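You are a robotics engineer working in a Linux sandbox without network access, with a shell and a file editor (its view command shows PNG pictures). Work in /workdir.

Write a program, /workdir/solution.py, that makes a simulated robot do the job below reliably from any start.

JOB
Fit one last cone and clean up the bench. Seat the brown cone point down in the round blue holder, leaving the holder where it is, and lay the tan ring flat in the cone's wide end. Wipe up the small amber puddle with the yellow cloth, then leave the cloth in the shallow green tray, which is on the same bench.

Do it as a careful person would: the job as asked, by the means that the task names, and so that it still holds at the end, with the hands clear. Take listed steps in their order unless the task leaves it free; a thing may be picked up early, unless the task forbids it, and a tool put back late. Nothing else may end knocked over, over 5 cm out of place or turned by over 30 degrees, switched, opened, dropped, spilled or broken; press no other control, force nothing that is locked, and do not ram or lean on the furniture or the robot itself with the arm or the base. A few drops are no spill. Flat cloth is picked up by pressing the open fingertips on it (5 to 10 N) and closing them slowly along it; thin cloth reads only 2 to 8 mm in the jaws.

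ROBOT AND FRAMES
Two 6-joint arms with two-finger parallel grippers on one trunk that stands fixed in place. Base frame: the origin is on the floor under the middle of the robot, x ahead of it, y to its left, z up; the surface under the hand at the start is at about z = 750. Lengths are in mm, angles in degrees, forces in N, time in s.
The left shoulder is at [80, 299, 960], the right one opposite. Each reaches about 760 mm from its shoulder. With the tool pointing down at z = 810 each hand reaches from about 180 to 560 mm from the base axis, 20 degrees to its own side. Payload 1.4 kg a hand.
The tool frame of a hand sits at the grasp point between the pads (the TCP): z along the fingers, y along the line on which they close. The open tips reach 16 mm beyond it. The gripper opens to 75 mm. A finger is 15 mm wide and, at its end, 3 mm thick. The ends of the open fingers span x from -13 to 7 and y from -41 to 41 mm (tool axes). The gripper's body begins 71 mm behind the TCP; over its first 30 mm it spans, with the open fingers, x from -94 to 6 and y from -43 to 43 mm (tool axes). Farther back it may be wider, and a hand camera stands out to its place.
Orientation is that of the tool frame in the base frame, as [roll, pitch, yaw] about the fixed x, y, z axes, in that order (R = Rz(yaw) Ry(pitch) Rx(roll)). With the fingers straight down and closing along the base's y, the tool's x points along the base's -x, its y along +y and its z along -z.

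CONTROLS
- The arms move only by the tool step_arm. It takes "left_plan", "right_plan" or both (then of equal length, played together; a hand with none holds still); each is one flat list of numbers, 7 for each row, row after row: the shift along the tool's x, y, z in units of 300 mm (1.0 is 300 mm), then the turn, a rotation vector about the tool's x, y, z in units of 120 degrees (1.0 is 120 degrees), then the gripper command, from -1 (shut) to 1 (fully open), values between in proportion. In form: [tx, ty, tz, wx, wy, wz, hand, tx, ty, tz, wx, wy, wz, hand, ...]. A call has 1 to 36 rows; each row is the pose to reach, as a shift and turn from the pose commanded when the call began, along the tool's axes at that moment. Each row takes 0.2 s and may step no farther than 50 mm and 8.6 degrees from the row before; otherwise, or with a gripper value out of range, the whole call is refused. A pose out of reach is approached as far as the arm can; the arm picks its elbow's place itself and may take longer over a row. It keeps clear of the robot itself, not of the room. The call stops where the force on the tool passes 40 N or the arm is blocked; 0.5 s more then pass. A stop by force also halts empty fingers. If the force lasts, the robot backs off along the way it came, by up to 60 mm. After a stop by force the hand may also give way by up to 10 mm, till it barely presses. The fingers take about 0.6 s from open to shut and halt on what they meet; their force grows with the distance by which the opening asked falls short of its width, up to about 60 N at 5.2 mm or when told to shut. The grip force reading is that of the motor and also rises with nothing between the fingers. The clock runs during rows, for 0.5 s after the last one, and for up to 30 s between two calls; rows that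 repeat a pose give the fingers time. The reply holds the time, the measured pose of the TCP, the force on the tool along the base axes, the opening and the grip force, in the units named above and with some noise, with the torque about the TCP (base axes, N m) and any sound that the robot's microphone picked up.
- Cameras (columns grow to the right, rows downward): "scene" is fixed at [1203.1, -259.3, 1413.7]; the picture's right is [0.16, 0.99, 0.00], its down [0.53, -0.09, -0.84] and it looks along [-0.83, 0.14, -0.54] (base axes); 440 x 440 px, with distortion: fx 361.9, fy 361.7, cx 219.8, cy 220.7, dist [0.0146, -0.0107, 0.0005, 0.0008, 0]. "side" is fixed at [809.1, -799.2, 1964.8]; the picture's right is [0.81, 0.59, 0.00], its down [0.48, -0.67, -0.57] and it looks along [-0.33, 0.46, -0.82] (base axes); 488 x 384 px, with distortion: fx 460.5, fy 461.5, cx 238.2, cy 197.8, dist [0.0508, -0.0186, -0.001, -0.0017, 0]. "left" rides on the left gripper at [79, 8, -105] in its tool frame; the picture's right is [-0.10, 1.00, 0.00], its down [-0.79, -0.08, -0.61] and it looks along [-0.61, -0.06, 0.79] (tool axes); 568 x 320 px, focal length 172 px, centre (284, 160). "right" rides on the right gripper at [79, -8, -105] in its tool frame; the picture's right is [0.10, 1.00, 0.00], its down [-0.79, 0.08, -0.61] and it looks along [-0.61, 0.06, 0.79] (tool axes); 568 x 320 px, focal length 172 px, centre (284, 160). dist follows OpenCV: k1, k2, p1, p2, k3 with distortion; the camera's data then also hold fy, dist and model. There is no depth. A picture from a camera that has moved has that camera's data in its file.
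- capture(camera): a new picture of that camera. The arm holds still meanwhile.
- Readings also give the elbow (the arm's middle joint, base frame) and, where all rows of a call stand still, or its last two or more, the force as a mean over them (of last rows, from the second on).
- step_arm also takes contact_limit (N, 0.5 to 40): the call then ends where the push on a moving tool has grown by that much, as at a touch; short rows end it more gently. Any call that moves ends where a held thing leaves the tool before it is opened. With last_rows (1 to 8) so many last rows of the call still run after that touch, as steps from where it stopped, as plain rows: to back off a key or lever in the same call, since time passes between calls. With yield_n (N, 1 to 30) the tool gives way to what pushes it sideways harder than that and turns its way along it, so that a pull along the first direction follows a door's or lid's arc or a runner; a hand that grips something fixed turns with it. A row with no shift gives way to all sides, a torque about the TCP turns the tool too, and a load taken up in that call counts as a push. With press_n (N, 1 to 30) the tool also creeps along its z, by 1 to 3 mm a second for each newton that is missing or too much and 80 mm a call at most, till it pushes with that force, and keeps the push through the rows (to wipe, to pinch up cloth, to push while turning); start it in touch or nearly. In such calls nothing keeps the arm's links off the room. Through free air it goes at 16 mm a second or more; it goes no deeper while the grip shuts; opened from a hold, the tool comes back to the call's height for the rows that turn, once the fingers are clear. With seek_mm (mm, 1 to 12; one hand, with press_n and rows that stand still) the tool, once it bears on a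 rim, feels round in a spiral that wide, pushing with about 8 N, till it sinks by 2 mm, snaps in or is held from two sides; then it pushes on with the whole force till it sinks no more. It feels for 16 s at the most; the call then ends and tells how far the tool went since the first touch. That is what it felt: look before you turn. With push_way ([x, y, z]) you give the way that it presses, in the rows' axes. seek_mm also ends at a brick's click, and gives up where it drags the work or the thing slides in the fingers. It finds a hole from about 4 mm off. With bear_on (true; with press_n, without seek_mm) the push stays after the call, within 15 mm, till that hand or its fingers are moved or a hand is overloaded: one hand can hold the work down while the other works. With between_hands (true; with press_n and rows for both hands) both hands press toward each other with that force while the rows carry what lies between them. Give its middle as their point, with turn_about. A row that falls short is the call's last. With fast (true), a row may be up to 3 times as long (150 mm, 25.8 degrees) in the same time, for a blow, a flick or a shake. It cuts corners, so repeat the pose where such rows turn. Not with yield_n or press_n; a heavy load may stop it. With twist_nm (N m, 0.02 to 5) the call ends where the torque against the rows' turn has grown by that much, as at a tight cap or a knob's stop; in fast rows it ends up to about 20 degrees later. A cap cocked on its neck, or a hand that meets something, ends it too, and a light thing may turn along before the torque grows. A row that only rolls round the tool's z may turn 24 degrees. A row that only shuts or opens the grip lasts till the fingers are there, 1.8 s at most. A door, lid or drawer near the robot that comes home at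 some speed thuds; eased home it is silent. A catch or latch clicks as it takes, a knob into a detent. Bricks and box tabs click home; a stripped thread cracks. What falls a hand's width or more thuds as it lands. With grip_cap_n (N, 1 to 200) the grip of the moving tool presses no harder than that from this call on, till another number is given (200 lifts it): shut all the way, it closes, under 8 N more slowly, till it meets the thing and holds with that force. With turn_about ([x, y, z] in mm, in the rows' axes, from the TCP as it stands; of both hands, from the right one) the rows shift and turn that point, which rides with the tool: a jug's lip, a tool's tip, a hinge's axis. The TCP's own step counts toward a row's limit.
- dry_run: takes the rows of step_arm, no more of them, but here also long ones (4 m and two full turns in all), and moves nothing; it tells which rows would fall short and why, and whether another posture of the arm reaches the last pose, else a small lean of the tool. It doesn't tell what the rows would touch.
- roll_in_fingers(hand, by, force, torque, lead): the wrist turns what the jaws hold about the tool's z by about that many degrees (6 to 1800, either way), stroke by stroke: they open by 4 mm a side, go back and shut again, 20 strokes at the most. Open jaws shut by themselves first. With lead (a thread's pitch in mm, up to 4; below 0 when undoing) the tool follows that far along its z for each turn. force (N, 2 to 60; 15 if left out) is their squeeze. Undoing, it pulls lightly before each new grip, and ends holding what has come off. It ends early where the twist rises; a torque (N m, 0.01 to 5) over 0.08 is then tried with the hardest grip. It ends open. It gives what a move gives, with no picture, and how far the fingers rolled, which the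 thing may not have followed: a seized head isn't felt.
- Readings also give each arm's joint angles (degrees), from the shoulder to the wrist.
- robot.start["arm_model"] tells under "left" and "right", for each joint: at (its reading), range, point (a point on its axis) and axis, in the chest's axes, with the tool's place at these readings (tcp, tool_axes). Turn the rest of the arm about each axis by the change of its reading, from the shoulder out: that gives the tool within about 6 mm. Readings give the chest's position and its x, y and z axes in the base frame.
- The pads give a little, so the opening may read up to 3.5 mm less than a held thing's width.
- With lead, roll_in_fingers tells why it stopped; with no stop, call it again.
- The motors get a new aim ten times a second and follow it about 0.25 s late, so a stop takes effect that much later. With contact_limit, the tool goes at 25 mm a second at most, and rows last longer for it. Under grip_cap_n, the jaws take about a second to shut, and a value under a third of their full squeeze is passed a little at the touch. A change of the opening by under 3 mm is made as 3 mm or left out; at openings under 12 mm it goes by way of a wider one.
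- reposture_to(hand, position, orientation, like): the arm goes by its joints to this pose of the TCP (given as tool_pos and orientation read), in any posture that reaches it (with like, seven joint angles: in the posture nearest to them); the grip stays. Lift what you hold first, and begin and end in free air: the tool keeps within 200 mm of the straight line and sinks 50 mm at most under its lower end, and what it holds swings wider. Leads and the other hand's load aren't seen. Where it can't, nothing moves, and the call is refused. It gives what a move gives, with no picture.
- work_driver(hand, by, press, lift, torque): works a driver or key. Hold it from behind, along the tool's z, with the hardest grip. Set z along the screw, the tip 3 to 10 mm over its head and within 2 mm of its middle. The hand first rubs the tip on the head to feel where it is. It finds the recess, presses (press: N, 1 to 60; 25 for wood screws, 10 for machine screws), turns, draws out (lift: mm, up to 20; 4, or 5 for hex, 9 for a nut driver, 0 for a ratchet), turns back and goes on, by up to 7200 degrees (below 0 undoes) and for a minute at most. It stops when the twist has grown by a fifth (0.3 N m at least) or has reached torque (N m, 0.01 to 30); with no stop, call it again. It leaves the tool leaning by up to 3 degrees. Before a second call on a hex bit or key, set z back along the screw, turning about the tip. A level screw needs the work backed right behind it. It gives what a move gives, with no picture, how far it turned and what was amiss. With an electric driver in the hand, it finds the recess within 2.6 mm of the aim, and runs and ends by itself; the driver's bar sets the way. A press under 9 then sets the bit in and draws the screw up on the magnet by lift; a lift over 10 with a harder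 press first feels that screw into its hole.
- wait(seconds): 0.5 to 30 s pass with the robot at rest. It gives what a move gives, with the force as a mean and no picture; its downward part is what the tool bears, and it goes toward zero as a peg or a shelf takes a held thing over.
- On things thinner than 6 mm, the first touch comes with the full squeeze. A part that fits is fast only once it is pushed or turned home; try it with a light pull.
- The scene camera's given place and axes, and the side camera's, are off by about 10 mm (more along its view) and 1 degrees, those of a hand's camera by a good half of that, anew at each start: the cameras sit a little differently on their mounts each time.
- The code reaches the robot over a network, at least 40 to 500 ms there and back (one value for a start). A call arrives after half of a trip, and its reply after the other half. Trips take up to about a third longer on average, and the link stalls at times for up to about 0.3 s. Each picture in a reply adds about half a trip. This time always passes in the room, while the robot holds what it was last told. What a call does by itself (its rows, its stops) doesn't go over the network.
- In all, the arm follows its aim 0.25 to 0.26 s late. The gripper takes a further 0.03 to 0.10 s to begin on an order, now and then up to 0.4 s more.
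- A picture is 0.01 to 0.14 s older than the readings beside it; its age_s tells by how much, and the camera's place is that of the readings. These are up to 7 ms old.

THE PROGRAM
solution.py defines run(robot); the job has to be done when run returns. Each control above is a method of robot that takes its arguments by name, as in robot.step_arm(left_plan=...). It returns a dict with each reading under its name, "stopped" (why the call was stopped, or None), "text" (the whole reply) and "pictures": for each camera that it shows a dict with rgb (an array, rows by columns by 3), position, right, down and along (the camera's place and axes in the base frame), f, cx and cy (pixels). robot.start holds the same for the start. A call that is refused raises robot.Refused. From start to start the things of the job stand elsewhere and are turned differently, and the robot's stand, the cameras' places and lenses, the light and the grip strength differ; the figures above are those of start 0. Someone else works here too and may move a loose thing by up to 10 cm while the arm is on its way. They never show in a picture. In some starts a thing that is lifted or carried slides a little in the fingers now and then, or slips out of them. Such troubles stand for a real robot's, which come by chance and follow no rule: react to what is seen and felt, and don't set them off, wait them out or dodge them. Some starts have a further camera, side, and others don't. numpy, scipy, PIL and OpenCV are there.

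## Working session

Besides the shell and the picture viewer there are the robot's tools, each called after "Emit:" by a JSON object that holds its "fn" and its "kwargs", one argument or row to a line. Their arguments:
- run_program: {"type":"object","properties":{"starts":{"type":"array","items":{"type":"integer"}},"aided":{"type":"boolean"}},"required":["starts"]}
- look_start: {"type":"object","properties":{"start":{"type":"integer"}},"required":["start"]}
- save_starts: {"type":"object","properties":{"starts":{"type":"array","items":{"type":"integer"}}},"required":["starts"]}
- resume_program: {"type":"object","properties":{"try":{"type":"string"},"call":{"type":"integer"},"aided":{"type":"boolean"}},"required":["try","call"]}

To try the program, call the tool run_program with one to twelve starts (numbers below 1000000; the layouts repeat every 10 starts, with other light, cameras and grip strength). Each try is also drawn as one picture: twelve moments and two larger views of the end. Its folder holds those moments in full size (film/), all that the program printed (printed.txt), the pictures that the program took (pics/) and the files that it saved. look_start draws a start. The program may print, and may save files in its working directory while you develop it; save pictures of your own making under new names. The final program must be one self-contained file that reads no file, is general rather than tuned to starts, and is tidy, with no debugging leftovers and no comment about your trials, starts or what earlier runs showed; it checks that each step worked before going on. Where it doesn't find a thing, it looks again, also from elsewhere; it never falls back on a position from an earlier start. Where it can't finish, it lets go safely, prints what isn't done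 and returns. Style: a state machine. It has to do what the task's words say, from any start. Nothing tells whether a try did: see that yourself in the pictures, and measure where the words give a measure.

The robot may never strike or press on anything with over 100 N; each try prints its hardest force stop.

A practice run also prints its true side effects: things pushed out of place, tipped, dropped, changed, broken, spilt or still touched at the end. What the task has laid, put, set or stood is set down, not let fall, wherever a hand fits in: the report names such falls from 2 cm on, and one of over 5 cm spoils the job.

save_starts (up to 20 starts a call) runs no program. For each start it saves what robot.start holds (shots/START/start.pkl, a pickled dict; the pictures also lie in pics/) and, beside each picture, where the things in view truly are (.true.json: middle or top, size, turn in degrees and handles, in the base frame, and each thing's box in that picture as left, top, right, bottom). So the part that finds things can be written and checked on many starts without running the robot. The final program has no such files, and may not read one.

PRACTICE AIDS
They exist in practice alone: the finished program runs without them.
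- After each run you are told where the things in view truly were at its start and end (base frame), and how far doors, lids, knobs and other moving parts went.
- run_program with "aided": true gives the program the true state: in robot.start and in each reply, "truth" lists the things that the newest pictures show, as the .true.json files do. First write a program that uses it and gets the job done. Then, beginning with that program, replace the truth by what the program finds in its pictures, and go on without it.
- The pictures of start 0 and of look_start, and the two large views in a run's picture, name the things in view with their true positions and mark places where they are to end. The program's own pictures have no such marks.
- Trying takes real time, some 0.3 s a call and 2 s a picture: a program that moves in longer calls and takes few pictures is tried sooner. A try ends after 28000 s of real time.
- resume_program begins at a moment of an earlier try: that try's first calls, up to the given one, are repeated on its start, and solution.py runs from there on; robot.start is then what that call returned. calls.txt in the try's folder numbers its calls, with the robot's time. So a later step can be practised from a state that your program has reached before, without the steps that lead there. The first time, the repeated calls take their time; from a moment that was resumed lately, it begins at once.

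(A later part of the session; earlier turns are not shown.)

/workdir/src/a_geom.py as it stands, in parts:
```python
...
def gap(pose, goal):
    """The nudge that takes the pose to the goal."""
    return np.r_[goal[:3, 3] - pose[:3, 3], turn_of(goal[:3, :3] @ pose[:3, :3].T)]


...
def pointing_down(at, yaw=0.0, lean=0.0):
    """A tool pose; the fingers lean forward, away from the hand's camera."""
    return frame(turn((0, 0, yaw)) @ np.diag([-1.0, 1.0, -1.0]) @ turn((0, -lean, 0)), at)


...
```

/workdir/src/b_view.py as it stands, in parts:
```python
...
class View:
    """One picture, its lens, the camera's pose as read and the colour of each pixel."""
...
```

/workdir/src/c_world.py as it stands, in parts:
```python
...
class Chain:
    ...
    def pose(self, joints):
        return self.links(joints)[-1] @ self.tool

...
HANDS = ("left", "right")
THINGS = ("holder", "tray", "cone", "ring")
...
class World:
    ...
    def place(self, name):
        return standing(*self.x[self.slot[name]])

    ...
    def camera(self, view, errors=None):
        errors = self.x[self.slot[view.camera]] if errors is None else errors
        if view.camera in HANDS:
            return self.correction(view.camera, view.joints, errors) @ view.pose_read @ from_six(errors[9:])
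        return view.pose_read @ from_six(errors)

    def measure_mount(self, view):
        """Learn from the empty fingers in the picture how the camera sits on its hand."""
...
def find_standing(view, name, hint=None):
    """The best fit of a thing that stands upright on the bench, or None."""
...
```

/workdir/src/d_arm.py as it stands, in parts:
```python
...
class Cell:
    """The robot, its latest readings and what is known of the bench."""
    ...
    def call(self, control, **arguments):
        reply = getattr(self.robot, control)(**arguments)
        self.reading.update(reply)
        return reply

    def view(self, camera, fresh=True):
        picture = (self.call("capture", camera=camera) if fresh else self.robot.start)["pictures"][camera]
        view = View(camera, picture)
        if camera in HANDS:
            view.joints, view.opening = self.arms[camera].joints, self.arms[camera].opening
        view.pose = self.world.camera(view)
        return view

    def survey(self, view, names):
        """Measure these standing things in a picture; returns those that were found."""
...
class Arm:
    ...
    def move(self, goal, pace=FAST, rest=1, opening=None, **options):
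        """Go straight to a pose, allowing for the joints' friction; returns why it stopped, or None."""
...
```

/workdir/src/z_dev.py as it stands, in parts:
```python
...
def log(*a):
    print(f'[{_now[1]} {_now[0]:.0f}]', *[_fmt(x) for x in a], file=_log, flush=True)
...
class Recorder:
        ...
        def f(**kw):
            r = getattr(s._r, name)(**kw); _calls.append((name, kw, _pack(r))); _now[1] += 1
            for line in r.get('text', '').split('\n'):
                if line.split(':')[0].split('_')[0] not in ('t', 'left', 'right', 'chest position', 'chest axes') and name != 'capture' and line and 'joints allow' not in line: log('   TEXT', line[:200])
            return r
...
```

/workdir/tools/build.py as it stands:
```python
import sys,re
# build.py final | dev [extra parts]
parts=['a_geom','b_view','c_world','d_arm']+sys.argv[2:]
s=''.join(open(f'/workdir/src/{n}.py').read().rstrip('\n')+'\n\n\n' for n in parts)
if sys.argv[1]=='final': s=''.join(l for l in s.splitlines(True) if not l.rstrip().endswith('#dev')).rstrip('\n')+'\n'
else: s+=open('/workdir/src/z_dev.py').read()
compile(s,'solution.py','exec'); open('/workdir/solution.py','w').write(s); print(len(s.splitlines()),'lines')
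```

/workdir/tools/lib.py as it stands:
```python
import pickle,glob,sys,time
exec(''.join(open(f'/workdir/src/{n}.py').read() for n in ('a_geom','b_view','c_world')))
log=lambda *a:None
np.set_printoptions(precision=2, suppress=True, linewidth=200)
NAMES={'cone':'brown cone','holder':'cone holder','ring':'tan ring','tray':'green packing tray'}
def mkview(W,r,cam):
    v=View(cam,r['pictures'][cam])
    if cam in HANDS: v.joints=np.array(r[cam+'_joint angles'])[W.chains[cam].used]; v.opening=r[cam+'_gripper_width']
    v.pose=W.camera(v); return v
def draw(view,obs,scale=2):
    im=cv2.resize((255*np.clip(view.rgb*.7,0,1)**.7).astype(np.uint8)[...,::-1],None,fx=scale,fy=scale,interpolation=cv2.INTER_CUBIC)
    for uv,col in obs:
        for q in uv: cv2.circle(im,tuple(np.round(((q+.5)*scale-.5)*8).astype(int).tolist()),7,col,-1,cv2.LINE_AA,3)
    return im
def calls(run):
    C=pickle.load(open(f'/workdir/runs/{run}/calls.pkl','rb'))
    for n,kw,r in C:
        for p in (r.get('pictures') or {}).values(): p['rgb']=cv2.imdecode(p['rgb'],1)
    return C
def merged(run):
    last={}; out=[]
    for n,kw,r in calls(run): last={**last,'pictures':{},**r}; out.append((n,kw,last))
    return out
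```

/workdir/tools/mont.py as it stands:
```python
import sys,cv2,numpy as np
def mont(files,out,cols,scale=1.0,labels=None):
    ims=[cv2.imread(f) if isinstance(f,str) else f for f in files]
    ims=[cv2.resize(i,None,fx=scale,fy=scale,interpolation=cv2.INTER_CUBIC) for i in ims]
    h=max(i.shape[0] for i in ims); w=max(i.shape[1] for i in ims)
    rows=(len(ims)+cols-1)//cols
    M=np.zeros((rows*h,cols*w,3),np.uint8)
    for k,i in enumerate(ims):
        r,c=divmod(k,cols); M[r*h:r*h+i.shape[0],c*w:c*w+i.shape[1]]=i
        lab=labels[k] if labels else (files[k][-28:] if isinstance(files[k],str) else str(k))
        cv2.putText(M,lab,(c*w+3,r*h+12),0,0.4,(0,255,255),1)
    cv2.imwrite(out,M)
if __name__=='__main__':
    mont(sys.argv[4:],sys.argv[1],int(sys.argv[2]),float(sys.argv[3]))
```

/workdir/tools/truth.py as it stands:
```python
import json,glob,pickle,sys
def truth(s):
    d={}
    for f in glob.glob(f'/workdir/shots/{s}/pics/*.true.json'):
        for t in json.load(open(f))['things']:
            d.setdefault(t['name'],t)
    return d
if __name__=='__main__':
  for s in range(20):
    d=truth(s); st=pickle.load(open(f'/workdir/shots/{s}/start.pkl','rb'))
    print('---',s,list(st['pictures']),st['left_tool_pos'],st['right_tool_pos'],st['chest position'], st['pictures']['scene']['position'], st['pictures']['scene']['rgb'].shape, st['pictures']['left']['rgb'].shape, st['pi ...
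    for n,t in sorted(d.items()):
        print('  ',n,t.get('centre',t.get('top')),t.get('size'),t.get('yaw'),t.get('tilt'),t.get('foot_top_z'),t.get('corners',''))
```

```bash
cd /workdir && cat tools/t5.py; python3 tools/t5.py 009_start0 2>&1 | head -40
```

```text
import sys; sys.path.insert(0,'tools')
from lib import *
for run in sys.argv[1:]:
  M=merged(run); W=World(M[0][2]); print(W.chains['right'].limits.T)
  for i,(n,kw,r) in enumerate(M):
    if n=='step_arm': print('      step',i,np.array(r['right_joint angles'])[W.chains['right'].used],r['right_elbow'])
    for cam in r['pictures']:
        v=mkview(W,r,cam)
        if i==0 and cam in HANDS: W.measure_mount(v); v.pose=W.camera(v)
        fits={n:f for n in THINGS for f in [find_standing(v,n,W.place(n) if n in W.known else None)] if f}
        if cam=='right' and i:
            print(i,v.joints,*[(k,gap(W.place(k),f.pose)[:5]) for k,f in fits.items()][:1],W.solve(v,fits)[4] if fits else '')
        W.update(v,fits)
[[-148.  -88.    2.  -88.    2. -118.]
 [ 173.  118.  175.   88.  178.  118.]]
      step 1 [45.5 19.9 78.5 82.1 89.7 45.2] [137.0, -221.9, 1207.9]
      step 2 [22.9 31.2 68.9 78.4 88.8 -0.8] [204.9, -239.0, 1185.9]
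3 [22.9 31.2 68.9 78.4 88.8 -0.8] ('holder', array([-1.74, -1.37, -3.74, -0.93,  0.09])) 0.1985246634249279
      step 4 [32.5 61.9 23.8 84.1 90.2  2.5] [273.0, -164.1, 1083.9]
5 [32.5 61.9 23.8 84.1 90.2  2.5] ('holder', array([-26.82, -14.13, -35.23,  -3.23,   3.83])) 2.718527542052758
      step 6 [30.3 76.1 21.9 67.4 88.7 -4.3] [299.0, -161.1, 1024.1]
7 [30.3 76.1 21.9 67.4 88.7 -4.3] ('holder', array([ -9.62,  -3.59, -18.6 ,  -2.06,   2.6 ])) 2.0275779443225557
      step 8 [30.2 70.8 36.7 57.3 88.4 -4.6] [293.1, -164.1, 1047.0]
      step 9 [30.2 75.8 30.7 59.5 88.4 -4.6] [299.2, -161.0, 1025.0]
      step 10 [30.2 72.5 37.5 56.1 88.4 -4.6] [294.9, -163.2, 1038.9]
      step 11 [30.1 74.5 33.1 59.3 88.2 -5.1] [296.9, -162.1, 1029.9]
      step 12 [30.1 73.8 34.1 58.2 88.3 -4.9] [295.9, -162.8, 1034.0]
      step 13 [30.1 73.7 34.9 57.  88.4 -4.8] [297.0, -162.9, 1033.9]
      step 14 [30.1 73.2 36.4 54.8 88.4 -4.8] [295.9, -163.0, 1036.2]
15 [30.1 73.2 36.4 54.8 88.4 -4.8] ('holder', array([ 3.15,  4.17,  2.64, -0.3 , -0.19])) 0.49696756473820936
      step 16 [30.1 72.9 38.4 47.9 88.7 -4.5] [296.1, -163.0, 1038.2]
17 [30.1 72.9 38.4 47.9 88.7 -4.5] ('holder', array([-0.86,  0.97, -1.69, -0.24, -0.08])) 0.15570866396512403
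      step 19 [30.1 75.4 31.8 59.7 88.6 -4.5] [297.9, -162.1, 1026.0]
20 [30.1 75.4 31.8 59.7 88.6 -4.5] ('holder', array([-1.02, -0.66,  0.25, -0.65,  0.03])) 0.47197246123758835
      step 22 [49.2 44.9 87.4 42.  91.2 14.1] [195.0, -144.0, 1146.9]
23 [49.2 44.9 87.4 42.  91.2 14.1] ('cone', array([-3.49,  1.26,  3.47,  0.16,  0.18])) 0.19658480351940652
      step 25 [49.6 44.6 89.5 34.4 93.5 14. ] [193.0, -143.9, 1148.0]
      step 26 [49.6 44.6 89.5 34.5 93.5 14.1] [193.0, -143.9, 1148.0]
      step 27 [49.7 50.3 45.1 71.6 89.  -4.6] [204.0, -130.1, 1129.0]
28 [49.7 50.3 45.1 71.6 89.  -4.6] ('holder', array([ 0.8 ,  3.62,  1.85,  1.08, -0.01])) 0.1866429585934111
      step 30 [41.8 77.2 26.6 70.5 88.5 -4.8] [266.9, -115.1, 1017.9]
      step 31 [41.5 72.4 35.2 66.4 88.5 -4.5] [262.9, -119.7, 1040.1]
      step 32 [41.6 73.1 32.2 67.4 88.5 -4.5] [264.0, -119.1, 1037.2]
      step 33 [41.7 73.9 31.9 67.6 88.9 -4.5] [264.1, -118.0, 1033.1]
      step 34 [41.6 74.3 33.5 66.1 88.8 -4.6] [265.2, -118.2, 1032.1]
      step 35 [41.6 73.7 34.7 65.4 88.7 -4.5] [263.9, -117.9, 1034.2]
36 [41.6 73.7 34.7 65.4 88.7 -4.5] ('holder', array([-0.82,  3.65,  1.4 , -0.12, -0.31])) 0.2908818843700321
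      step 37 [41.7 73.  36.4 61.7 88.4 -4.4] [263.0, -118.9, 1037.0]
38 [41.7 73.  36.4 61.7 88.4 -4.4] ('holder', array([-1.78,  0.  ,  0.29, -0.51,  0.05])) 0.4119791846663155
      step 40 [41.5 64.8 47.7 60.2 88.5 -4.5] [254.0, -128.0, 1072.0]
41 [41.5 64.8 47.7 60.2 88.5 -4.5] ('holder', array([ 0.48,  1.23,  2.18, -0.11, -0.45])) 0.31999210511903364
      step 43 [36.4 35.3 65.2 59.5 88.5 -4.6] [198.9, -198.2, 1176.2]
44 [36.4 35.3 65.2 59.5 88.5 -4.6] ('holder', array([ 3.49, -0.23, -0.86, -0.3 ,  0.1 ])) 0.26980483768581015
```

View /workdir/view/m.png

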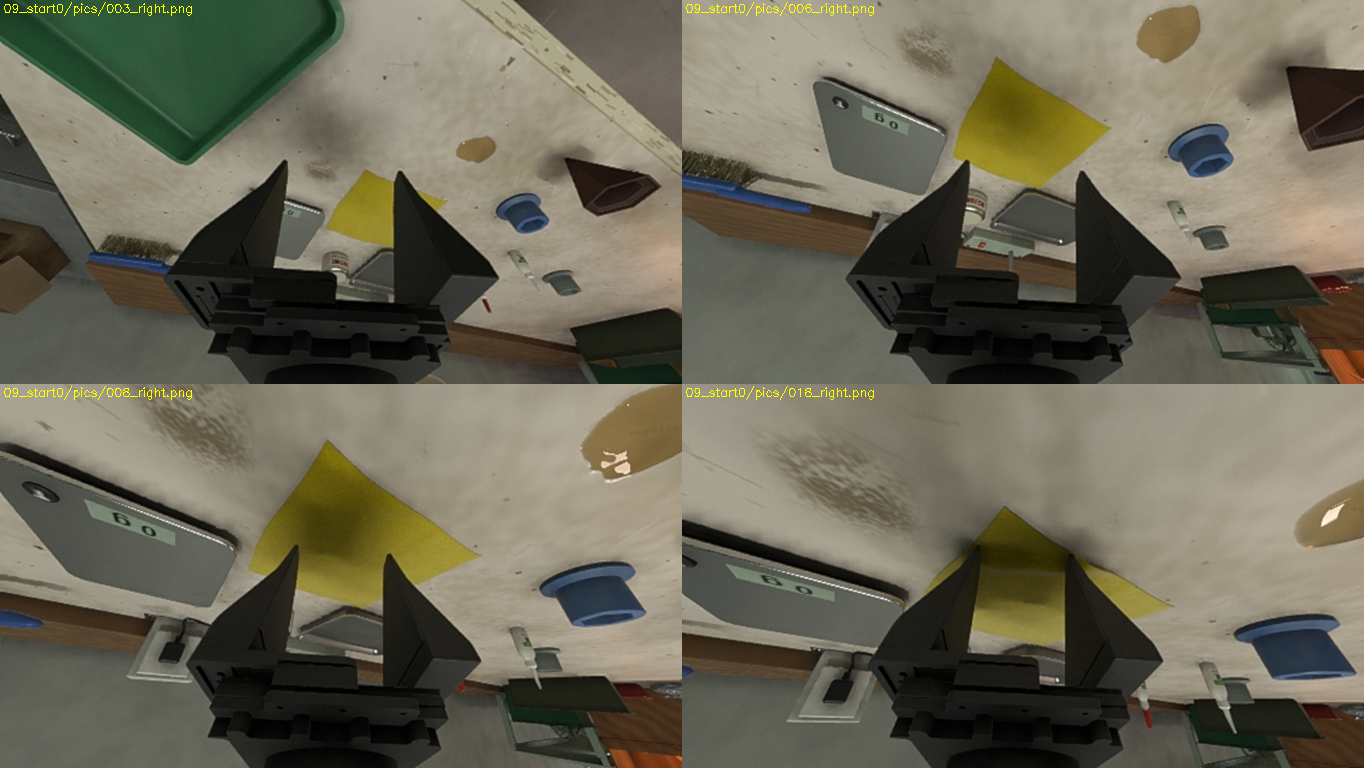

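```bash
cd /workdir && cat > src/x4.py <<'E'
def run(robot):
    cell = Cell(robot); W = cell.world; L = cell.arms['left']; R = cell.arms['right']
    for cam in robot.start['pictures']:
        v = cell.view(cam, False)
        if cam in HANDS: W.measure_mount(v); v.pose = W.camera(v)
        cell.survey(v, THINGS)
    L.move(pointing_down((250, 420, 1000)))
    def look():
        v = cell.view('right'); f = find_standing(v, 'holder')
        log('J', R.joints, 'holder gap', gap(W.place('holder'), f.pose)[:5] if f else None)
    R.move(pointing_down((400, -150, 960), 20, 5)); look()
    R.move(pointing_down((470, -30, 930), 25, 15)); look(); cell.call('wait', seconds=1); look(); cell.view('scene'); cell.view('side')
    R.move(pointing_down((523, -23, 807), 30, 17), opening=60); look(); cell.call('wait', seconds=1); look(); cell.view('scene'); cell.view('side')
    for k in (0, 10, 20, 25, 30, 35, 38, 30, 20, 10):
        R.move(pointing_down((440 + k, -45 + k / 2, 930), 25, 15), rest=2); look()
E
python3 tools/build.py dev x4
```

```text
813 lines
```

Emit:
{"fn": "run_program", "kwargs": {
  "starts": [0],
  "aided": true
}}

```text
start 0: the program ran to its end; ended at 20 s after 25 calls; force stops 0; side effects: none; picture: runs/010_start0/film.png
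truly, at the start (base frame, mm): brown cone middle [334.0, 251.0, 799.0], turned -32.0 degrees; blue cone holder top [450.0, 290.0, 755.0], turned -90.0 degrees; tan ring middle [324.0, 383.0, 758.0], turned 141.0 degrees; yellow wiping cloth middle [608.0, 50.0, 751.0], its own corners [[503.0, 148.0, 751.0], [507.0, -49.0, 751.0], [706.0, -45.0, 751.0], [701.0, 152.0, 752.0]], 100% lying open; green packing tray middle [404.0, -357.0, 775.0], turned 60.0 degrees; cone holder middle [450.0, 290.0, 776.0], turned -90.0 degrees; glue bottle middle [570.0, 450.0, 804.0], turned -80.0 degrees
truly, at the end (base frame, mm): brown cone middle [334.0, 251.0, 799.0], turned -32.0 degrees; blue cone holder top [450.0, 290.0, 755.0], turned -90.0 degrees; tan ring middle [324.0, 383.0, 758.0], turned 141.0 degrees; yellow wiping cloth middle [608.0, 50.0, 751.0], its own corners [[503.0, 148.0, 751.0], [507.0, -49.0, 751.0], [706.0, -45.0, 751.0], [701.0, 152.0, 752.0]], 100% lying open; green packing tray middle [404.0, -357.0, 775.0], turned 60.0 degrees; bench scale tare button middle [664.0, -205.0, 769.0], slid to -0.0 (shut 0.0, open 2.0); cone holder middle [450.0, 290.0, 776.0], turned -90.0 degrees; bench scale middle [750.0, -150.0, 759.0], turned -90.0 degrees; acetone pad tin middle [820.0, 35.0, 780.0], turned -90.0 degrees; glue bottle middle [570.0, 450.0, 804.0], turned -80.0 degrees
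truly, parts that move: bench scale tare button slides from 0 (shut) to 2 (open) mm: -0 at the start, -0 to -0 on the way, -0 at the end
Traceback (most recent call last):
  File "solution.py", line 811, in run
    try: _run(Recorder(robot))
         ~~~~^^^^^^^^^^^^^^^^^
  File "solution.py", line 775, in run
    R.move(pointing_down((440 + k, -45 + k / 2, 930), 25, 15), rest=2); look()
    ~~~~~~^^^^^^^^^^^^^^^^^^^^^^^^^^^^^^^^^^^^^^^^^^^^^^^^^^^^^^^^^^^^
  File "solution.py", line 726, in move
    raise Trouble(f"the {self.hand} hand can't reach {goal[:3, 3].round()}")
<run_path>.Trouble: the right hand can't reach [475. -28. 930.]
```

```bash
cd /workdir && cut -c1-200 runs/010_start0/log.txt | tail -n +5
```

```text
[1 3] move left [250.0 420.0 1000.0] off [-1.1 -0.0 -0.8 -0.0 0.3 0.1] F [-3.1 -2.1 -2.7] w 75 
[2 5] move right [400.0 -150.0 960.0] off [-3.0 -1.8 -0.1 -0.5 0.2 -0.1] F [-5.5 -1.7 -1.8] w 75 
[3 5] J [23.0 31.5 68.4 78.7 89.0 -0.9] holder gap [-1.5 -1.9 -3.8 -1.2 -0.0]
[4 7] move right [470.0 -30.0 930.0] off [-0.2 -0.1 -10.5 -0.5 1.8 0.4] F [6.8 3.3 0.0] w 75 
[5 7] J [32.4 63.9 20.1 86.1 89.6 2.9] holder gap [-27.6 -16.4 -35.8 -3.6 3.7]
[7 8] J [32.4 63.9 19.7 85.6 89.6 2.9] holder gap [-7.4 -2.4 -11.9 -1.8 1.2]
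[10 11] move right [523.0 -23.0 807.0] off [0.1 1.2 5.9 -0.3 -0.4 -0.3] F [5.3 3.5 -0.1] w 60.1 
[11 11] J [30.5 76.2 20.7 69.2 88.9 -3.4] holder gap [-4.1 -1.9 -13.6 -2.0 1.3]
[13 12] J [30.5 76.9 19.5 69.3 88.9 -3.4] holder gap [8.6 6.2 3.3 -0.6 -0.4]
[16 15] move right [440.0 -45.0 930.0] off [1.5 -3.8 12.6 1.1 -1.2 0.0] F [-10.6 -7.5 -4.9] w 60.1 
[17 15] J [32.4 41.7 56.0 69.1 90.0 3.2] holder gap [53.1 37.5 86.3 4.6 -7.1]
[18 16] move right [450.0 -40.0 930.0] off [-4.2 -2.0 -10.9 -1.1 1.8 0.2] F [-7.7 -6.6 -2.9] w 60.1 
[19 16] J [32.9 48.8 48.7 73.0 90.3 3.5] holder gap [6.4 7.6 8.6 -0.1 -1.0]
[20 18] move right [460.0 -35.0 930.0] off [3.6 3.5 9.8 0.9 -1.5 -0.2] F [-1.4 -0.6 0.9] w 60.1 
[21 18] J [32.8 51.9 38.5 76.2 90.4 3.7] holder gap [0.9 1.0 -0.1 -1.0 -0.1]
[22 19] move right [465.0 -32.5 930.0] off [-2.0 -0.4 -5.3 -0.4 0.6 -0.2] F [-2.7 -1.9 -0.9] w 60.1 
[23 19] J [32.7 55.1 35.9 78.1 90.3 3.7] holder gap [2.4 0.6 0.5 -1.1 -0.2]
[24 20] move right [470.0 -30.0 930.0] off [-0.6 0.5 -10.6 -0.9 1.1 0.2] F [7.5 5.0 0.7] w 60.1 
[25 20] J [32.7 61.9 24.1 83.8 90.4 3.3] holder gap [-8.7 -6.2 -16.4 -2.0 1.5]
[25 20] Traceback (most recent call last):
  File "solution.py", line 811, in run
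    try: _run(Recorder(robot))
         ~~~~^^^^^^^^^^^^^^^^^
  File "solution.py", line 775, in run
    R.move(pointing_down((440 + k, -45 + k / 2, 930), 25, 15), rest=2); look()
    ~~~~~~^^^^^^^^^^^^^^^^^^^^^^^^^^^^^^^^^^^^^^^^^^^^^^^^^^^^^^^^^^^^
  File "solution.py", line 726, in move
    raise Trouble(f"the {self.hand} hand can't reach {goal[:3, 3].round()}")
<run_path>.Trouble: the right hand can't reach [475. -28. 930.]
```

```bash
cd /workdir && cat > src/x4.py <<'E'
import time
def run(robot):
    cell = Cell(robot); W = cell.world; L = cell.arms['left']; R = cell.arms['right']
    for cam in robot.start['pictures']:
        v = cell.view(cam, False)
        if cam in HANDS: W.measure_mount(v); v.pose = W.camera(v)
        cell.survey(v, THINGS)
    L.move(pointing_down((250, 420, 1000)))
    def burst(n=14):
        ps = []
        for k in range(n):
            ps.append(cell.call('capture', camera='right')); time.sleep(0.08)
        cell.call('wait', seconds=0.5); ps.append(cell.call('capture', camera='right'))
        for r in ps:
            v = View('right', r['pictures']['right']); v.joints = R.joints; v.pose = W.camera(v); f = find_standing(v, 'holder')
            log('   t', r.get('t'), 'cam', v.pose[:3, 3], 'holder gap', gap(W.place('holder'), f.pose)[:5] if f else None)
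    R.move(pointing_down((400, -150, 960), 20, 5)); burst(6)
    R.move(pointing_down((470, -30, 930), 25, 15)); burst()
    R.move(pointing_down((523, -23, 807), 30, 17), opening=60); cell.call('wait', seconds=2)
    R.move(pointing_down((440, -45, 930), 25, 15), rest=2); burst()
    R.move(pointing_down((300, -45, 850), 45, 15), rest=1); burst(10)
E
python3 tools/build.py dev x4
```

```text
819 lines
```

Emit:
{"fn": "run_program", "kwargs": {
  "starts": [0],
  "aided": true
}}

```text
start 0: the program ran to its end; ended at 29 s after 59 calls; force stops 0; side effects: none; picture: runs/011_start0/film.png
truly, at the start (base frame, mm): brown cone middle [334.0, 251.0, 799.0], turned -32.0 degrees; blue cone holder top [450.0, 290.0, 755.0], turned -90.0 degrees; tan ring middle [324.0, 383.0, 758.0], turned 141.0 degrees; yellow wiping cloth middle [608.0, 50.0, 751.0], its own corners [[503.0, 148.0, 751.0], [507.0, -49.0, 751.0], [706.0, -45.0, 751.0], [701.0, 152.0, 752.0]], 100% lying open; green packing tray middle [404.0, -357.0, 775.0], turned 60.0 degrees; cone holder middle [450.0, 290.0, 776.0], turned -90.0 degrees; glue bottle middle [570.0, 450.0, 804.0], turned -80.0 degrees
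truly, at the end (base frame, mm): brown cone middle [334.0, 251.0, 799.0], turned -32.0 degrees; blue cone holder top [450.0, 290.0, 755.0], turned -90.0 degrees; tan ring middle [324.0, 383.0, 758.0], turned 141.0 degrees; yellow wiping cloth middle [608.0, 50.0, 751.0], its own corners [[503.0, 148.0, 751.0], [507.0, -49.0, 751.0], [706.0, -45.0, 751.0], [701.0, 152.0, 752.0]], 100% lying open; green packing tray middle [404.0, -357.0, 775.0], turned 60.0 degrees; cone holder middle [450.0, 290.0, 776.0], turned -90.0 degrees; glue bottle middle [570.0, 450.0, 804.0], turned -80.0 degrees; bench scale tare button middle [664.0, -205.0, 769.0], slid to -0.0 (shut 0.0, open 2.0)
truly, parts that move: bench scale tare button slides from 0 (shut) to 2 (open) mm: -0 at the start, -0 to -0 on the way, -0 at the end
```

```bash
cd /workdir && cut -c1-200 runs/011_start0/log.txt | tail -n +5; cut -c1-40 runs/011_start0/calls.txt | tr '\n' ';'
```

```text
[1 3] move left [250.0 420.0 1000.0] off [-1.1 -0.0 -0.8 -0.0 0.3 0.1] F [-3.1 -2.1 -2.7] w 75 
[2 5] move right [400.0 -150.0 960.0] off [-3.0 -1.8 -0.1 -0.5 0.2 -0.1] F [-5.5 -1.7 -1.8] w 75 
[10 7]    t None cam [319.0 -187.3 1060.2] holder gap [-1.5 -1.9 -3.8 -1.2 -0.0]
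[10 7]    t None cam [318.9 -187.3 1060.3] holder gap [-1.6 -2.1 -3.6 -1.2 -0.0]
[10 7]    t None cam [318.9 -187.3 1060.3] holder gap [-1.5 -1.8 -3.8 -1.2 -0.0]
[10 7]    t None cam [318.9 -187.3 1060.3] holder gap [-1.6 -2.0 -3.7 -1.3 -0.0]
[10 7]    t None cam [318.9 -187.3 1060.3] holder gap [-1.2 -0.7 -4.4 -1.0 -0.1]
[10 7]    t None cam [318.9 -187.3 1060.3] holder gap [-1.5 -1.9 -3.7 -1.2 -0.0]
[10 7]    t None cam [319.0 -187.3 1060.3] holder gap [-1.8 -2.8 -3.2 -1.2 0.1]
[11 9] move right [470.0 -30.0 930.0] off [-0.1 -0.2 -7.2 -0.2 1.2 0.4] F [6.9 4.0 2.3] w 75 
[27 13]    t None cam [382.5 -80.6 1005.3] holder gap [-28.6 -16.4 -39.1 -3.3 3.7]
[27 13]    t None cam [383.2 -80.4 999.9] holder gap [-32.4 -18.5 -43.4 -4.5 4.2]
[27 13]    t None cam [383.3 -80.1 1003.1] holder gap [-31.0 -17.8 -39.6 -3.7 4.2]
[27 13]    t None cam [384.4 -79.5 1003.5] holder gap [-19.0 -10.1 -26.1 -2.8 2.8]
[27 13]    t None cam [384.5 -79.5 1003.4] holder gap [-13.5 -6.9 -19.4 -2.6 1.7]
[27 13]    t None cam [384.5 -79.5 1003.5] holder gap [-8.0 -2.8 -12.8 -1.9 1.0]
[27 13]    t None cam [384.5 -79.4 1003.4] holder gap [-1.8 0.9 -4.2 -1.5 0.4]
[27 13]    t None cam [384.2 -79.7 1003.0] holder gap [2.2 3.9 1.3 -0.8 -0.2]
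[27 13]    t None cam [383.9 -79.6 1002.6] holder gap [3.0 4.5 2.7 -1.1 -0.2]
[27 13]    t None cam [384.0 -79.7 1002.6] holder gap [3.0 4.6 2.6 -1.0 -0.1]
[27 13]    t None cam [384.0 -79.7 1002.6] holder gap [3.1 4.5 2.6 -1.1 -0.2]
[27 13]    t None cam [384.0 -79.7 1002.6] holder gap [3.0 4.5 2.7 -0.9 -0.1]
[27 13]    t None cam [384.0 -79.7 1002.6] holder gap [3.1 4.5 2.6 -1.0 -0.2]
[27 13]    t None cam [384.0 -79.7 1002.6] holder gap [3.1 4.5 2.6 -1.1 -0.2]
[27 13]    t None cam [384.0 -79.6 1002.7] holder gap [3.2 4.8 2.6 -0.9 -0.2]
[28 15] move right [523.0 -23.0 807.0] off [-1.4 1.1 1.5 -0.4 0.4 -0.2] F [3.0 2.0 -0.2] w 60.1 
[30 20] move right [440.0 -45.0 930.0] off [2.9 -2.9 22.0 1.7 -2.5 -0.0] F [-9.8 -8.0 -3.9] w 60.1 
[46 24]    t None cam [350.1 -100.5 1028.7] holder gap [54.4 38.0 90.5 5.4 -6.6]
[46 24]    t None cam [348.8 -101.4 1029.4] holder gap [52.9 37.4 84.5 5.2 -7.1]
[46 24]    t None cam [348.6 -101.5 1029.9] holder gap [49.1 37.3 74.2 2.8 -7.2]
[46 24]    t None cam [348.4 -101.5 1030.0] holder gap [42.9 30.2 67.3 2.0 -6.3]
[46 24]    t None cam [348.3 -101.5 1030.0] holder gap [37.3 27.1 56.6 2.4 -5.1]
[46 24]    t None cam [348.4 -101.5 1030.0] holder gap [32.4 24.6 47.4 1.9 -4.0]
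[46 24]    t None cam [348.4 -101.5 1030.0] holder gap [26.4 20.5 37.3 1.4 -3.5]
[46 24]    t None cam [348.4 -101.5 1029.9] holder gap [20.9 16.6 28.9 0.8 -2.8]
[46 24]    t None cam [348.4 -101.5 1030.0] holder gap [14.4 12.0 19.2 0.1 -2.0]
[46 24]    t None cam [348.3 -101.5 1029.9] holder gap [8.2 7.0 11.6 -0.3 -1.1]
[46 24]    t None cam [348.4 -101.4 1029.9] holder gap [1.7 2.8 1.9 -0.6 -0.5]
[46 24]    t None cam [348.9 -101.1 1030.9] holder gap [-0.1 2.1 -1.6 -0.9 -0.1]
[46 24]    t None cam [348.9 -101.1 1030.9] holder gap [-0.4 1.1 -1.2 -1.0 -0.1]
[46 24]    t None cam [348.9 -101.1 1030.9] holder gap [-0.4 1.0 -1.1 -1.0 -0.2]
[46 24]    t None cam [348.9 -101.0 1030.9] holder gap [-0.4 1.2 -1.2 -0.9 -0.1]
[47 26] move right [300.0 -45.0 850.0] off [-1.5 0.9 -6.9 -0.6 0.5 -0.3] F [3.8 2.6 -0.9] w 60.1 
[59 29]    t None cam [231.7 -121.1 927.1] holder gap None
[59 29]    t None cam [231.7 -121.1 927.1] holder gap None
[59 29]    t None cam [231.7 -121.1 927.1] holder gap None
[59 29]    t None cam [231.7 -121.1 927.1] holder gap None
[59 29]    t None cam [231.6 -121.1 927.1] holder gap None
[59 29]    t None cam [231.6 -121.1 927.1] holder gap None
[59 29]    t None cam [231.6 -121.1 927.1] holder gap None
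[59 29]    t None cam [231.6 -121.1 927.1] holder gap None
[59 29]    t None cam [231.6 -121.1 927.1] holder gap None
[59 29]    t None cam [231.6 -121.1 927.1] holder gap None
[59 29]    t None cam [231.5 -121.2 927.1] holder gap None
1 2.8 s step_arm;2 4.7 s step_arm;3 4.9 s capture;4 5.1 s capture;5 5.3 s capture;6 5.5 s capture;7 5.7 s capture;8 5.8 s capture;9 7.0 s wait;10 7.1 s capture;11 9.1 s step_arm;12 9.2 s capture;13 9.3 s capture;14 9.5 s capture;15 9.9 s capture;16 10.1 s capture;17 10.3 s capture;18 10.5 s capture;19 10.6 s capture;20 10.8 s capture;21 11.0 s capture;22 11.2 s capture;23 11.4 s capture;24 11.6 s capture;25 11.7 s capture;26 12.9 s wait;27 13.0 s capture;28 15.3 s step_arm;29 17.9 s wait;30 20.1 s step_arm;31 20.1 s capture;32 20.3 s capture;33 20.5 s capture;34 20.7 s capture;35 20.9 s capture;36 21.0 s capture;37 21.2 s capture;38 21.4 s capture;39 21.6 s capture;40 21.8 s capture;41 21.9 s capture;42 22.1 s capture;43 22.3 s capture;44 22.5 s capture;45 23.7 s wait;46 23.7 s capture;47 26.2 s step_arm;48 26.3 s capture;49 26.4 s capture;50 26.6 s capture;51 26.8 s capture;52 27.0 s capture;53 27.2 s capture;54 27.4 s capture;55 27.5 s capture;56 27.7 s capture;57 27.9 s capture;58 29.1 s wait;59 29.1 s capture;
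```

```bash
cd /workdir
python3 - <<'E'
import sys; sys.path.insert(0,'tools')
from truth import truth
import numpy as np
for s in range(10):
    d=truth(s); g=lambda n:np.array(d[n]['centre'][:2]).round().astype(int) if n in d else None
    h=np.array(d['blue cone holder']['top'][:2]).astype(int) if 'blue cone holder' in d else g('cone holder')
    c,r,t,cl=g('brown cone'),g('tan ring'),g('green packing tray'),g('yellow wiping cloth')
    n=np.linalg.norm
    print(s,'holder',h,'cone',c,'ring',r,'tray',t,d['green packing tray']['yaw'],'cloth',cl,'| c-h',round(n(c-h)),'r-h',round(n(r-h)),'r-c',round(n(r-c)),'r-glue',round(n(r-h-(120,160))),'Lsh: c',round(n(c-(60,300))),'r',round(n(r-(60,300))),'h',round(n(h-(60,300))),'Rsh tray',round(n(t-(60,-300))))
print({k:(v.get('centre'),v.get('size')) for s in range(0,60,10) for k,v in truth(s).items()})
E
cat runs/008_start7/log.txt | cut -c1-220
```

```text
0 holder [450 290] cone [334 251] ring [324 383] tray [ 404 -357] 60.0 cloth [608  50] | c-h 122 r-h 157 r-c 132 r-glue 255 Lsh: c 278 r 277 h 390 Rsh tray 349
1 holder [500 240] cone [351 191] ring [448 342] tray [ 413 -237] 0.0 cloth [658   0] | c-h 157 r-h 114 r-c 179 r-glue 182 Lsh: c 311 r 390 h 444 Rsh tray 359
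2 holder [450 290] cone [354 215] ring [354 403] tray [ 406 -289] 99.0 cloth [608  50] | c-h 122 r-h 148 r-c 188 r-glue 221 Lsh: c 306 r 312 h 390 Rsh tray 346
3 holder [400 290] cone [260 190] ring [300 379] tray [ 372 -301] 29.0 cloth [558  50] | c-h 172 r-h 134 r-c 193 r-glue 231 Lsh: c 228 r 253 h 340 Rsh tray 312
4 holder [450 190] cone [329 122] ring [335 227] tray [ 385 -405] 84.0 cloth [608 -50] | c-h 139 r-h 121 r-c 105 r-glue 265 Lsh: c 323 r 285 h 405 Rsh tray 342
5 holder [500 190] cone [379 177] ring [430 336] tray [ 468 -343] 11.0 cloth [658 -50] | c-h 122 r-h 162 r-c 167 r-glue 191 Lsh: c 342 r 372 h 454 Rsh tray 410
6 holder [450 190] cone [334 109] ring [392 303] tray [ 383 -397] 6.0 cloth [608 -50] | c-h 141 r-h 127 r-c 202 r-glue 184 Lsh: c 334 r 332 h 405 Rsh tray 337
7 holder [450 190] cone [331 116] ring [355 244] tray [ 389 -353] 36.0 cloth [608 -50] | c-h 140 r-h 109 r-c 130 r-glue 240 Lsh: c 328 r 300 h 405 Rsh tray 333
8 holder [500 290] cone [360 190] ring [413 417] tray [ 433 -268] 120.0 cloth [658  50] | c-h 172 r-h 154 r-c 233 r-glue 210 Lsh: c 320 r 372 h 440 Rsh tray 374
9 holder [450 290] cone [340 226] ring [328 368] tray [ 445 -311] -151.0 cloth [608  50] | c-h 127 r-h 145 r-c 143 r-glue 256 Lsh: c 290 r 276 h 390 Rsh tray 385
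{'brown cone': ([334.0, 251.0, 799.0], [82.0, 71.0, 99.0]), 'blue cone holder': (None, [36.0, 36.0]), 'tan ring': ([324.0, 383.0, 758.0], [67.0, 58.0, 16.0]), 'yellow wiping cloth': ([608.0, 50.0, 751.0], None), 'green packing tray': ([404.0, -357.0, 775.0], [250.0, 300.0, 50.0]), 'cone holder': ([450.0, 290.0, 776.0], [84.0, 80.0, 52.0]), 'glue bottle': ([570.0, 450.0, 804.0], [34.0, 23.0, 108.0]), 'glue bottle cap': ([710.0, 455.0, 845.0], [15.0, 15.0, 34.0])}
[0 0] survey scene holder:(0.89 0.81 True) tray:(0.98 0.99 True) cone:(0.98 0.64 True) ring:(0.89 0.78 True) (ring [362.7 242.9 -22.8]) (cone [339.2 113.1 18.7]) (holder [458.8 187.5 12.8]) (tray [398.7 -357.6 35.6])
[0 0] survey right holder:(0.89 0.83 True) tray:(0.99 0.96 True) cone:(0.98 0.67 True) ring:(0.98 0.53 True) (ring [353.2 239.1 -22.6]) (cone [330.1 109.9 19.0]) (holder [449.0 184.4 -0.5]) (tray [390.6 -359.3 35.8])
[0 0] survey left holder:(0.96 0.86 True) tray:(0.9 0.88 True) cone:(0.97 0.83 True) ring:(0.87 0.78 True) (ring [354.3 238.0 -22.3]) (cone [330.7 109.4 19.0]) (holder [449.7 183.5 -1.2]) (tray [390.3 -359.3 35.7])
[0 0] survey side holder:(0.95 0.88 True) tray:(0.97 0.99 True) cone:(0.97 0.81 True) ring:(0.89 0.84 True) (ring [355.8 237.7 -22.2]) (cone [332.7 109.1 19.1]) (holder [451.3 183.6 -29.4]) (tray [393.2 -359.5 35.8])
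[0 0]    TRUE (brown cone (331 116 799) -161 0 (750 849) ) (tan ring (355 244 758) 157 0 (750 766) ) (cone holder (450 190 776) -90 0 (750 802) )
[1 3] move right [280.0 -280.0 1000.0] off [-1.1 -0.5 -0.8 -0.1 0.4 0.0] F [3.3 0.8 1.8] w 75 
[2 5] move left [352.7 109.1 950.0] off [-0.1 -0.1 1.5 0.0 0.1 0.2] F [0.2 1.2 0.9] w 75 
[3 5] survey left holder:(0.96 0.88 True) cone:(0.97 0.88 True) ring:(0.85 0.85 True) (ring [357.1 238.5 -22.3]) (cone [333.4 110.1 19.0]) (holder [452.4 184.3 -29.6])
[4 7] move left [284.5 85.8 908.2] off [-0.8 0.4 -2.3 -0.1 0.2 -0.0] F [2.1 -2.3 -1.2] w 75 
[5 7] survey left holder:(0.95 0.9 True) cone:(0.97 0.85 True) ring:(0.83 0.5 True) (ring [357.3 239.1 -22.7]) (cone [333.4 110.8 18.9]) (holder [452.5 184.8 -30.6])
[6 9] move left [298.5 89.0 876.2] off [0.9 0.8 -0.0 0.1 -0.2 -0.2] F [-0.5 0.5 0.4] w 31.6 
[7 9] survey left holder:(0.94 0.9 True) cone:(0.97 0.84 True) ring:(0.9 0.38 True) (ring [357.7 239.4 -23.0]) (cone [333.8 111.0 19.0]) (holder [453.0 185.1 -30.2])
[8 12] move left [313.0 91.5 844.2] off [0.0 -0.5 1.2 0.0 -0.3 -0.0] F [0.0 0.0 2.0] w 31.6 
[9 15] grip left 0 -> 11.2 20.8 F [-0.7 0.8 0.3] 
[10 17] move left [311.9 91.8 873.7] off [0.9 0.5 -0.7 0.0 0.3 0.1] F [-0.5 -0.1 -3.0] w 11.2 
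[11 17] held 0.91 0.76 86 [0.6 -1.5 0.3 -0.4 -0.6 -0.1] cone at [334.1 111.3 779.1] 0.38 18.99
[11 17]    TRUE (brown cone (331 116 828) -161 0 (778 878) ) (cone holder (450 190 776) -90 0 (750 802) )
[12 19] move left [312.8 92.3 913.0] off [0.2 -0.4 0.4 0.1 0.1 0.0] F [-0.8 -0.4 -2.5] w 11.2 
[13 22] move left [436.1 162.9 904.1] off [-2.3 -0.4 0.7 -0.3 -0.5 -0.2] F [-4.3 2.0 -0.1] w 11.2 
[14 22] held 0.97 0.75 82 [-0.5 -0.6 -0.0 -0.2 0.3 -0.1] cone at [451.3 183.5 810.7] 0.71 29.5
[14 22]    TRUE (brown cone (448 187 861) -151 1 (811 911) ) (cone holder (450 190 776) -90 0 (750 802) )
[14 22] survey left holder:(0.97 0.74 True) (holder [452.6 185.0 -30.1])
[15 24] move left [435.8 162.9 863.9] off [0.5 -1.3 1.7 -0.5 0.3 -0.0] F [0.3 -1.1 0.5] w 11.2 
[16 25] move left [435.8 162.9 863.9] off [0.3 0.1 -1.0 0.1 0.1 -0.0] F [-0.4 -0.6 -0.3] w 11.2 
[17 26] move left [435.8 162.9 846.9] off [-0.6 0.3 0.9 0.1 0.1 -0.0] F [0.0 0.2 1.8] w 11.2 
[18 28] grip left 30 -> 30.1 0 F [-0.8 0.4 1.4] 
[19 30] move left [416.7 155.7 893.6] off [1.0 -0.1 -2.2 -0.2 -0.3 0.1] F [0.2 0.4 -2.0] w 30.1 
[20 30]    TRUE (brown cone (450 190 804) -150 1 (754 854) ) (cone holder (450 190 776) -90 0 (750 802) )
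[21 32] move left [354.3 240.2 903.9] off [1.8 0.2 3.6 0.2 -0.6 -0.1] F [3.9 -1.7 1.2] w 74.8 
[22 32] survey left holder:(0.98 0.64 True) ring:(0.88 0.87 True) (ring [357.0 238.9 -22.9]) (holder [452.5 184.9 -30.1])
[23 34] move left [354.2 240.1 808.9] off [-2.4 0.1 -1.0 -0.0 0.5 -0.1] F [0.8 -0.9 2.8] w 74.8 
[24 35] move left [354.2 240.1 808.9] off [-1.8 0.0 -1.1 -0.0 0.3 0.0] F [-1.7 -0.1 1.0] w 74.8 
[25 37] move left [354.2 240.1 808.9] off [-0.8 0.2 -0.8 0.1 0.1 0.1] F [-2.2 -0.2 -0.3] w 74.8 
[26 37] survey left holder:(0.9 0.74 True) ring:(0.91 0.88 True) (ring [356.8 238.8 -22.8]) (holder [452.3 184.8 -30.1])
[27 40] move left [354.0 240.0 773.9] off [2.3 -0.5 1.4 -0.0 -0.2 -0.0] F [-0.3 0.2 1.5] w 74.8 
[28 41] move left [354.0 240.0 773.9] off [-0.7 0.2 -0.6 0.1 0.1 -0.0] F [-0.1 -1.1 1.8] w 74.8 
[29 41] survey left holder:(0.84 0.77 True) ring:(0.86 0.66 True) (ring [356.7 238.6 -22.3]) (holder [452.3 184.9 -30.1])
[29 41]    TRUE (tan ring (355 244 758) 157 0 (750 766) )
[30 44] grip left 45 -> 57.1 15.6 F [-3.0 -0.7 0.9] 
[31 44] held 0.92 0.48 23 [5.6 -2.5 -7.8 -8.4 -2.5 -1.5] ring at [361.0 234.2 742.2] 8.81 -23.62
[31 44]    TRUE (tan ring (355 245 758) 157 0 (750 766) )
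[32 47] move left [352.5 240.4 802.4] off [1.8 -0.2 0.3 -0.0 0.0 -0.0] F [-0.8 -1.2 -1.9] w 57.1 
[33 47] held 0.82 0.47 53 [1.7 -0.5 -0.1 3.0 -4.3 56.6] ring at [364.1 232.8 772.5] 6.31 33.06
[33 47]    TRUE (tan ring (356 244 788) 157 0 (780 796) )
[34 49] move left [354.3 240.2 902.7] off [-1.5 0.5 -0.4 -0.0 -0.0 0.0] F [-0.1 -0.1 -1.6] w 57.1 
[35 49] held 0.9 0.46 46 [0.8 3.5 3.6 3.0 -4.8 5.8] ring at [361.2 237.0 875.3] 5.06 39.26
[35 49]    TRUE (tan ring (354 245 887) 157 0 (879 895) )
[38 52] move left [447.0 189.4 909.6] off [1.3 1.0 2.5 0.2 -0.3 0.2] F [-5.6 2.5 -1.6] w 57.1 
[39 52] held 0.97 0.58 13 [2.3 -1.3 -1.6 5.5 4.6 -176.5] ring at [456.4 186.0 882.9] 4.91 -146.63
[39 52]    TRUE (tan ring (449 196 897) 148 5 (885 909) )
[39 52] survey left holder:(0.99 0.55 True) (holder [452.6 185.0 -30.1])
[40 54] move left [445.8 192.1 888.0] off [-0.1 -1.0 -0.0 -0.2 0.1 0.2] F [0.4 -1.2 1.2] w 57.1 
[41 56] move left [445.8 192.1 888.0] off [0.1 -0.5 -0.0 -0.1 -0.0 -0.2] F [-0.5 -0.5 1.1] w 57.1 
[42 56] held 0.98 0.66 15 [2.9 0.8 0.8 -6.0 -6.3 174.9] ring at [450.6 182.3 859.8] 5.77 24.6
[42 56]    TRUE (tan ring (445 193 873) 143 7 (860 887) )
[42 56] survey left holder:(0.99 0.58 True) (holder [452.6 185.1 -30.1])
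[43 58] move left [446.6 191.0 878.8] off [-1.6 0.9 -1.0 0.1 0.5 0.1] F [-1.1 0.8 1.0] w 57.1 
[44 59] move left [446.6 191.0 878.8] off [0.1 -0.4 -0.7 0.1 0.0 0.0] F [0.0 0.3 0.1] w 57.1 
[45 59] held 0.95 0.52 16 [-1.9 9.6 6.5 -0.7 -2.2 126.5] ring at [446.2 192.1 855.8] 1.95 156.43
[45 59]    TRUE (tan ring (446 196 863) 149 6 (851 875) )
[46 60] move left [446.6 191.0 874.8] off [1.2 -0.4 2.2 0.0 -0.3 0.1] F [1.6 -0.4 1.2] w 57.1 
[47 60] held 0.96 0.54 23 [-1.9 8.8 5.5 3.5 -0.6 122.1] ring at [447.8 191.3 853.7] 2.62 152.06
[47 60]    TRUE (tan ring (447 195 862) 149 6 (850 874) )
[48 62] grip left 75 -> 75 0 F [0.8 -0.9 0.0] 
[49 62] held 0.95 0.76 18 [-2.8 3.7 -4.5 -2.3 0.7 120.6] ring at [449.1 186.8 841.7] 2.25 150.52
[49 62]    TRUE (tan ring (450 190 845) 150 0 (837 854) )
[50 66] move left [447.1 190.9 925.0] off [-0.0 0.6 -2.3 0.0 0.4 -0.0] F [-1.5 0.3 -2.3] w 75 
[52 66]    TRUE (brown cone (450 190 804) -150 0 (754 854) ) (tan ring (450 190 845) 150 0 (837 854) ) (cone holder (450 190 776) -90 0 (750 802) )
[52 66] laid 0.95 0.86 [-4.1 0.9 94.6 -2.0 -3.8 -179.7]
```

```bash
cd /workdir && ls runs/008_start7/pics/*.png | tr '\n' ' '; P=runs/008_start7/pics; python3 tools/mont.py view/m.png 3 1.0 $(ls $P/*_left.png | sed -n '5p;6p;7p;10p;12p;14p;15p;17p;19p' ) $(ls $P/*_left.png | tail -1)
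```

```text
runs/008_start7/pics/000_left.png runs/008_start7/pics/000_right.png runs/008_start7/pics/000_scene.png runs/008_start7/pics/000_side.png runs/008_start7/pics/003_left.png runs/008_start7/pics/006_left.png runs/008_start7/pics/008_left.png runs/008_start7/pics/013_left.png runs/008_start7/pics/017_left.png runs/008_start7/pics/024_left.png runs/008_start7/pics/026_left.png runs/008_start7/pics/031_left.png runs/008_start7/pics/035_left.png runs/008_start7/pics/037_left.png runs/008_start7/pics/040_left.png runs/008_start7/pics/042_left.png runs/008_start7/pics/043_scene.png runs/008_start7/pics/044_side.png runs/008_start7/pics/046_left.png runs/008_start7/pics/050_left.png runs/008_start7/pics/053_left.png runs/008_start7/pics/056_left.png runs/008_start7/pics/058_left.png runs/008_start7/pics/061_left.png runs/008_start7/pics/062_scene.png 
```

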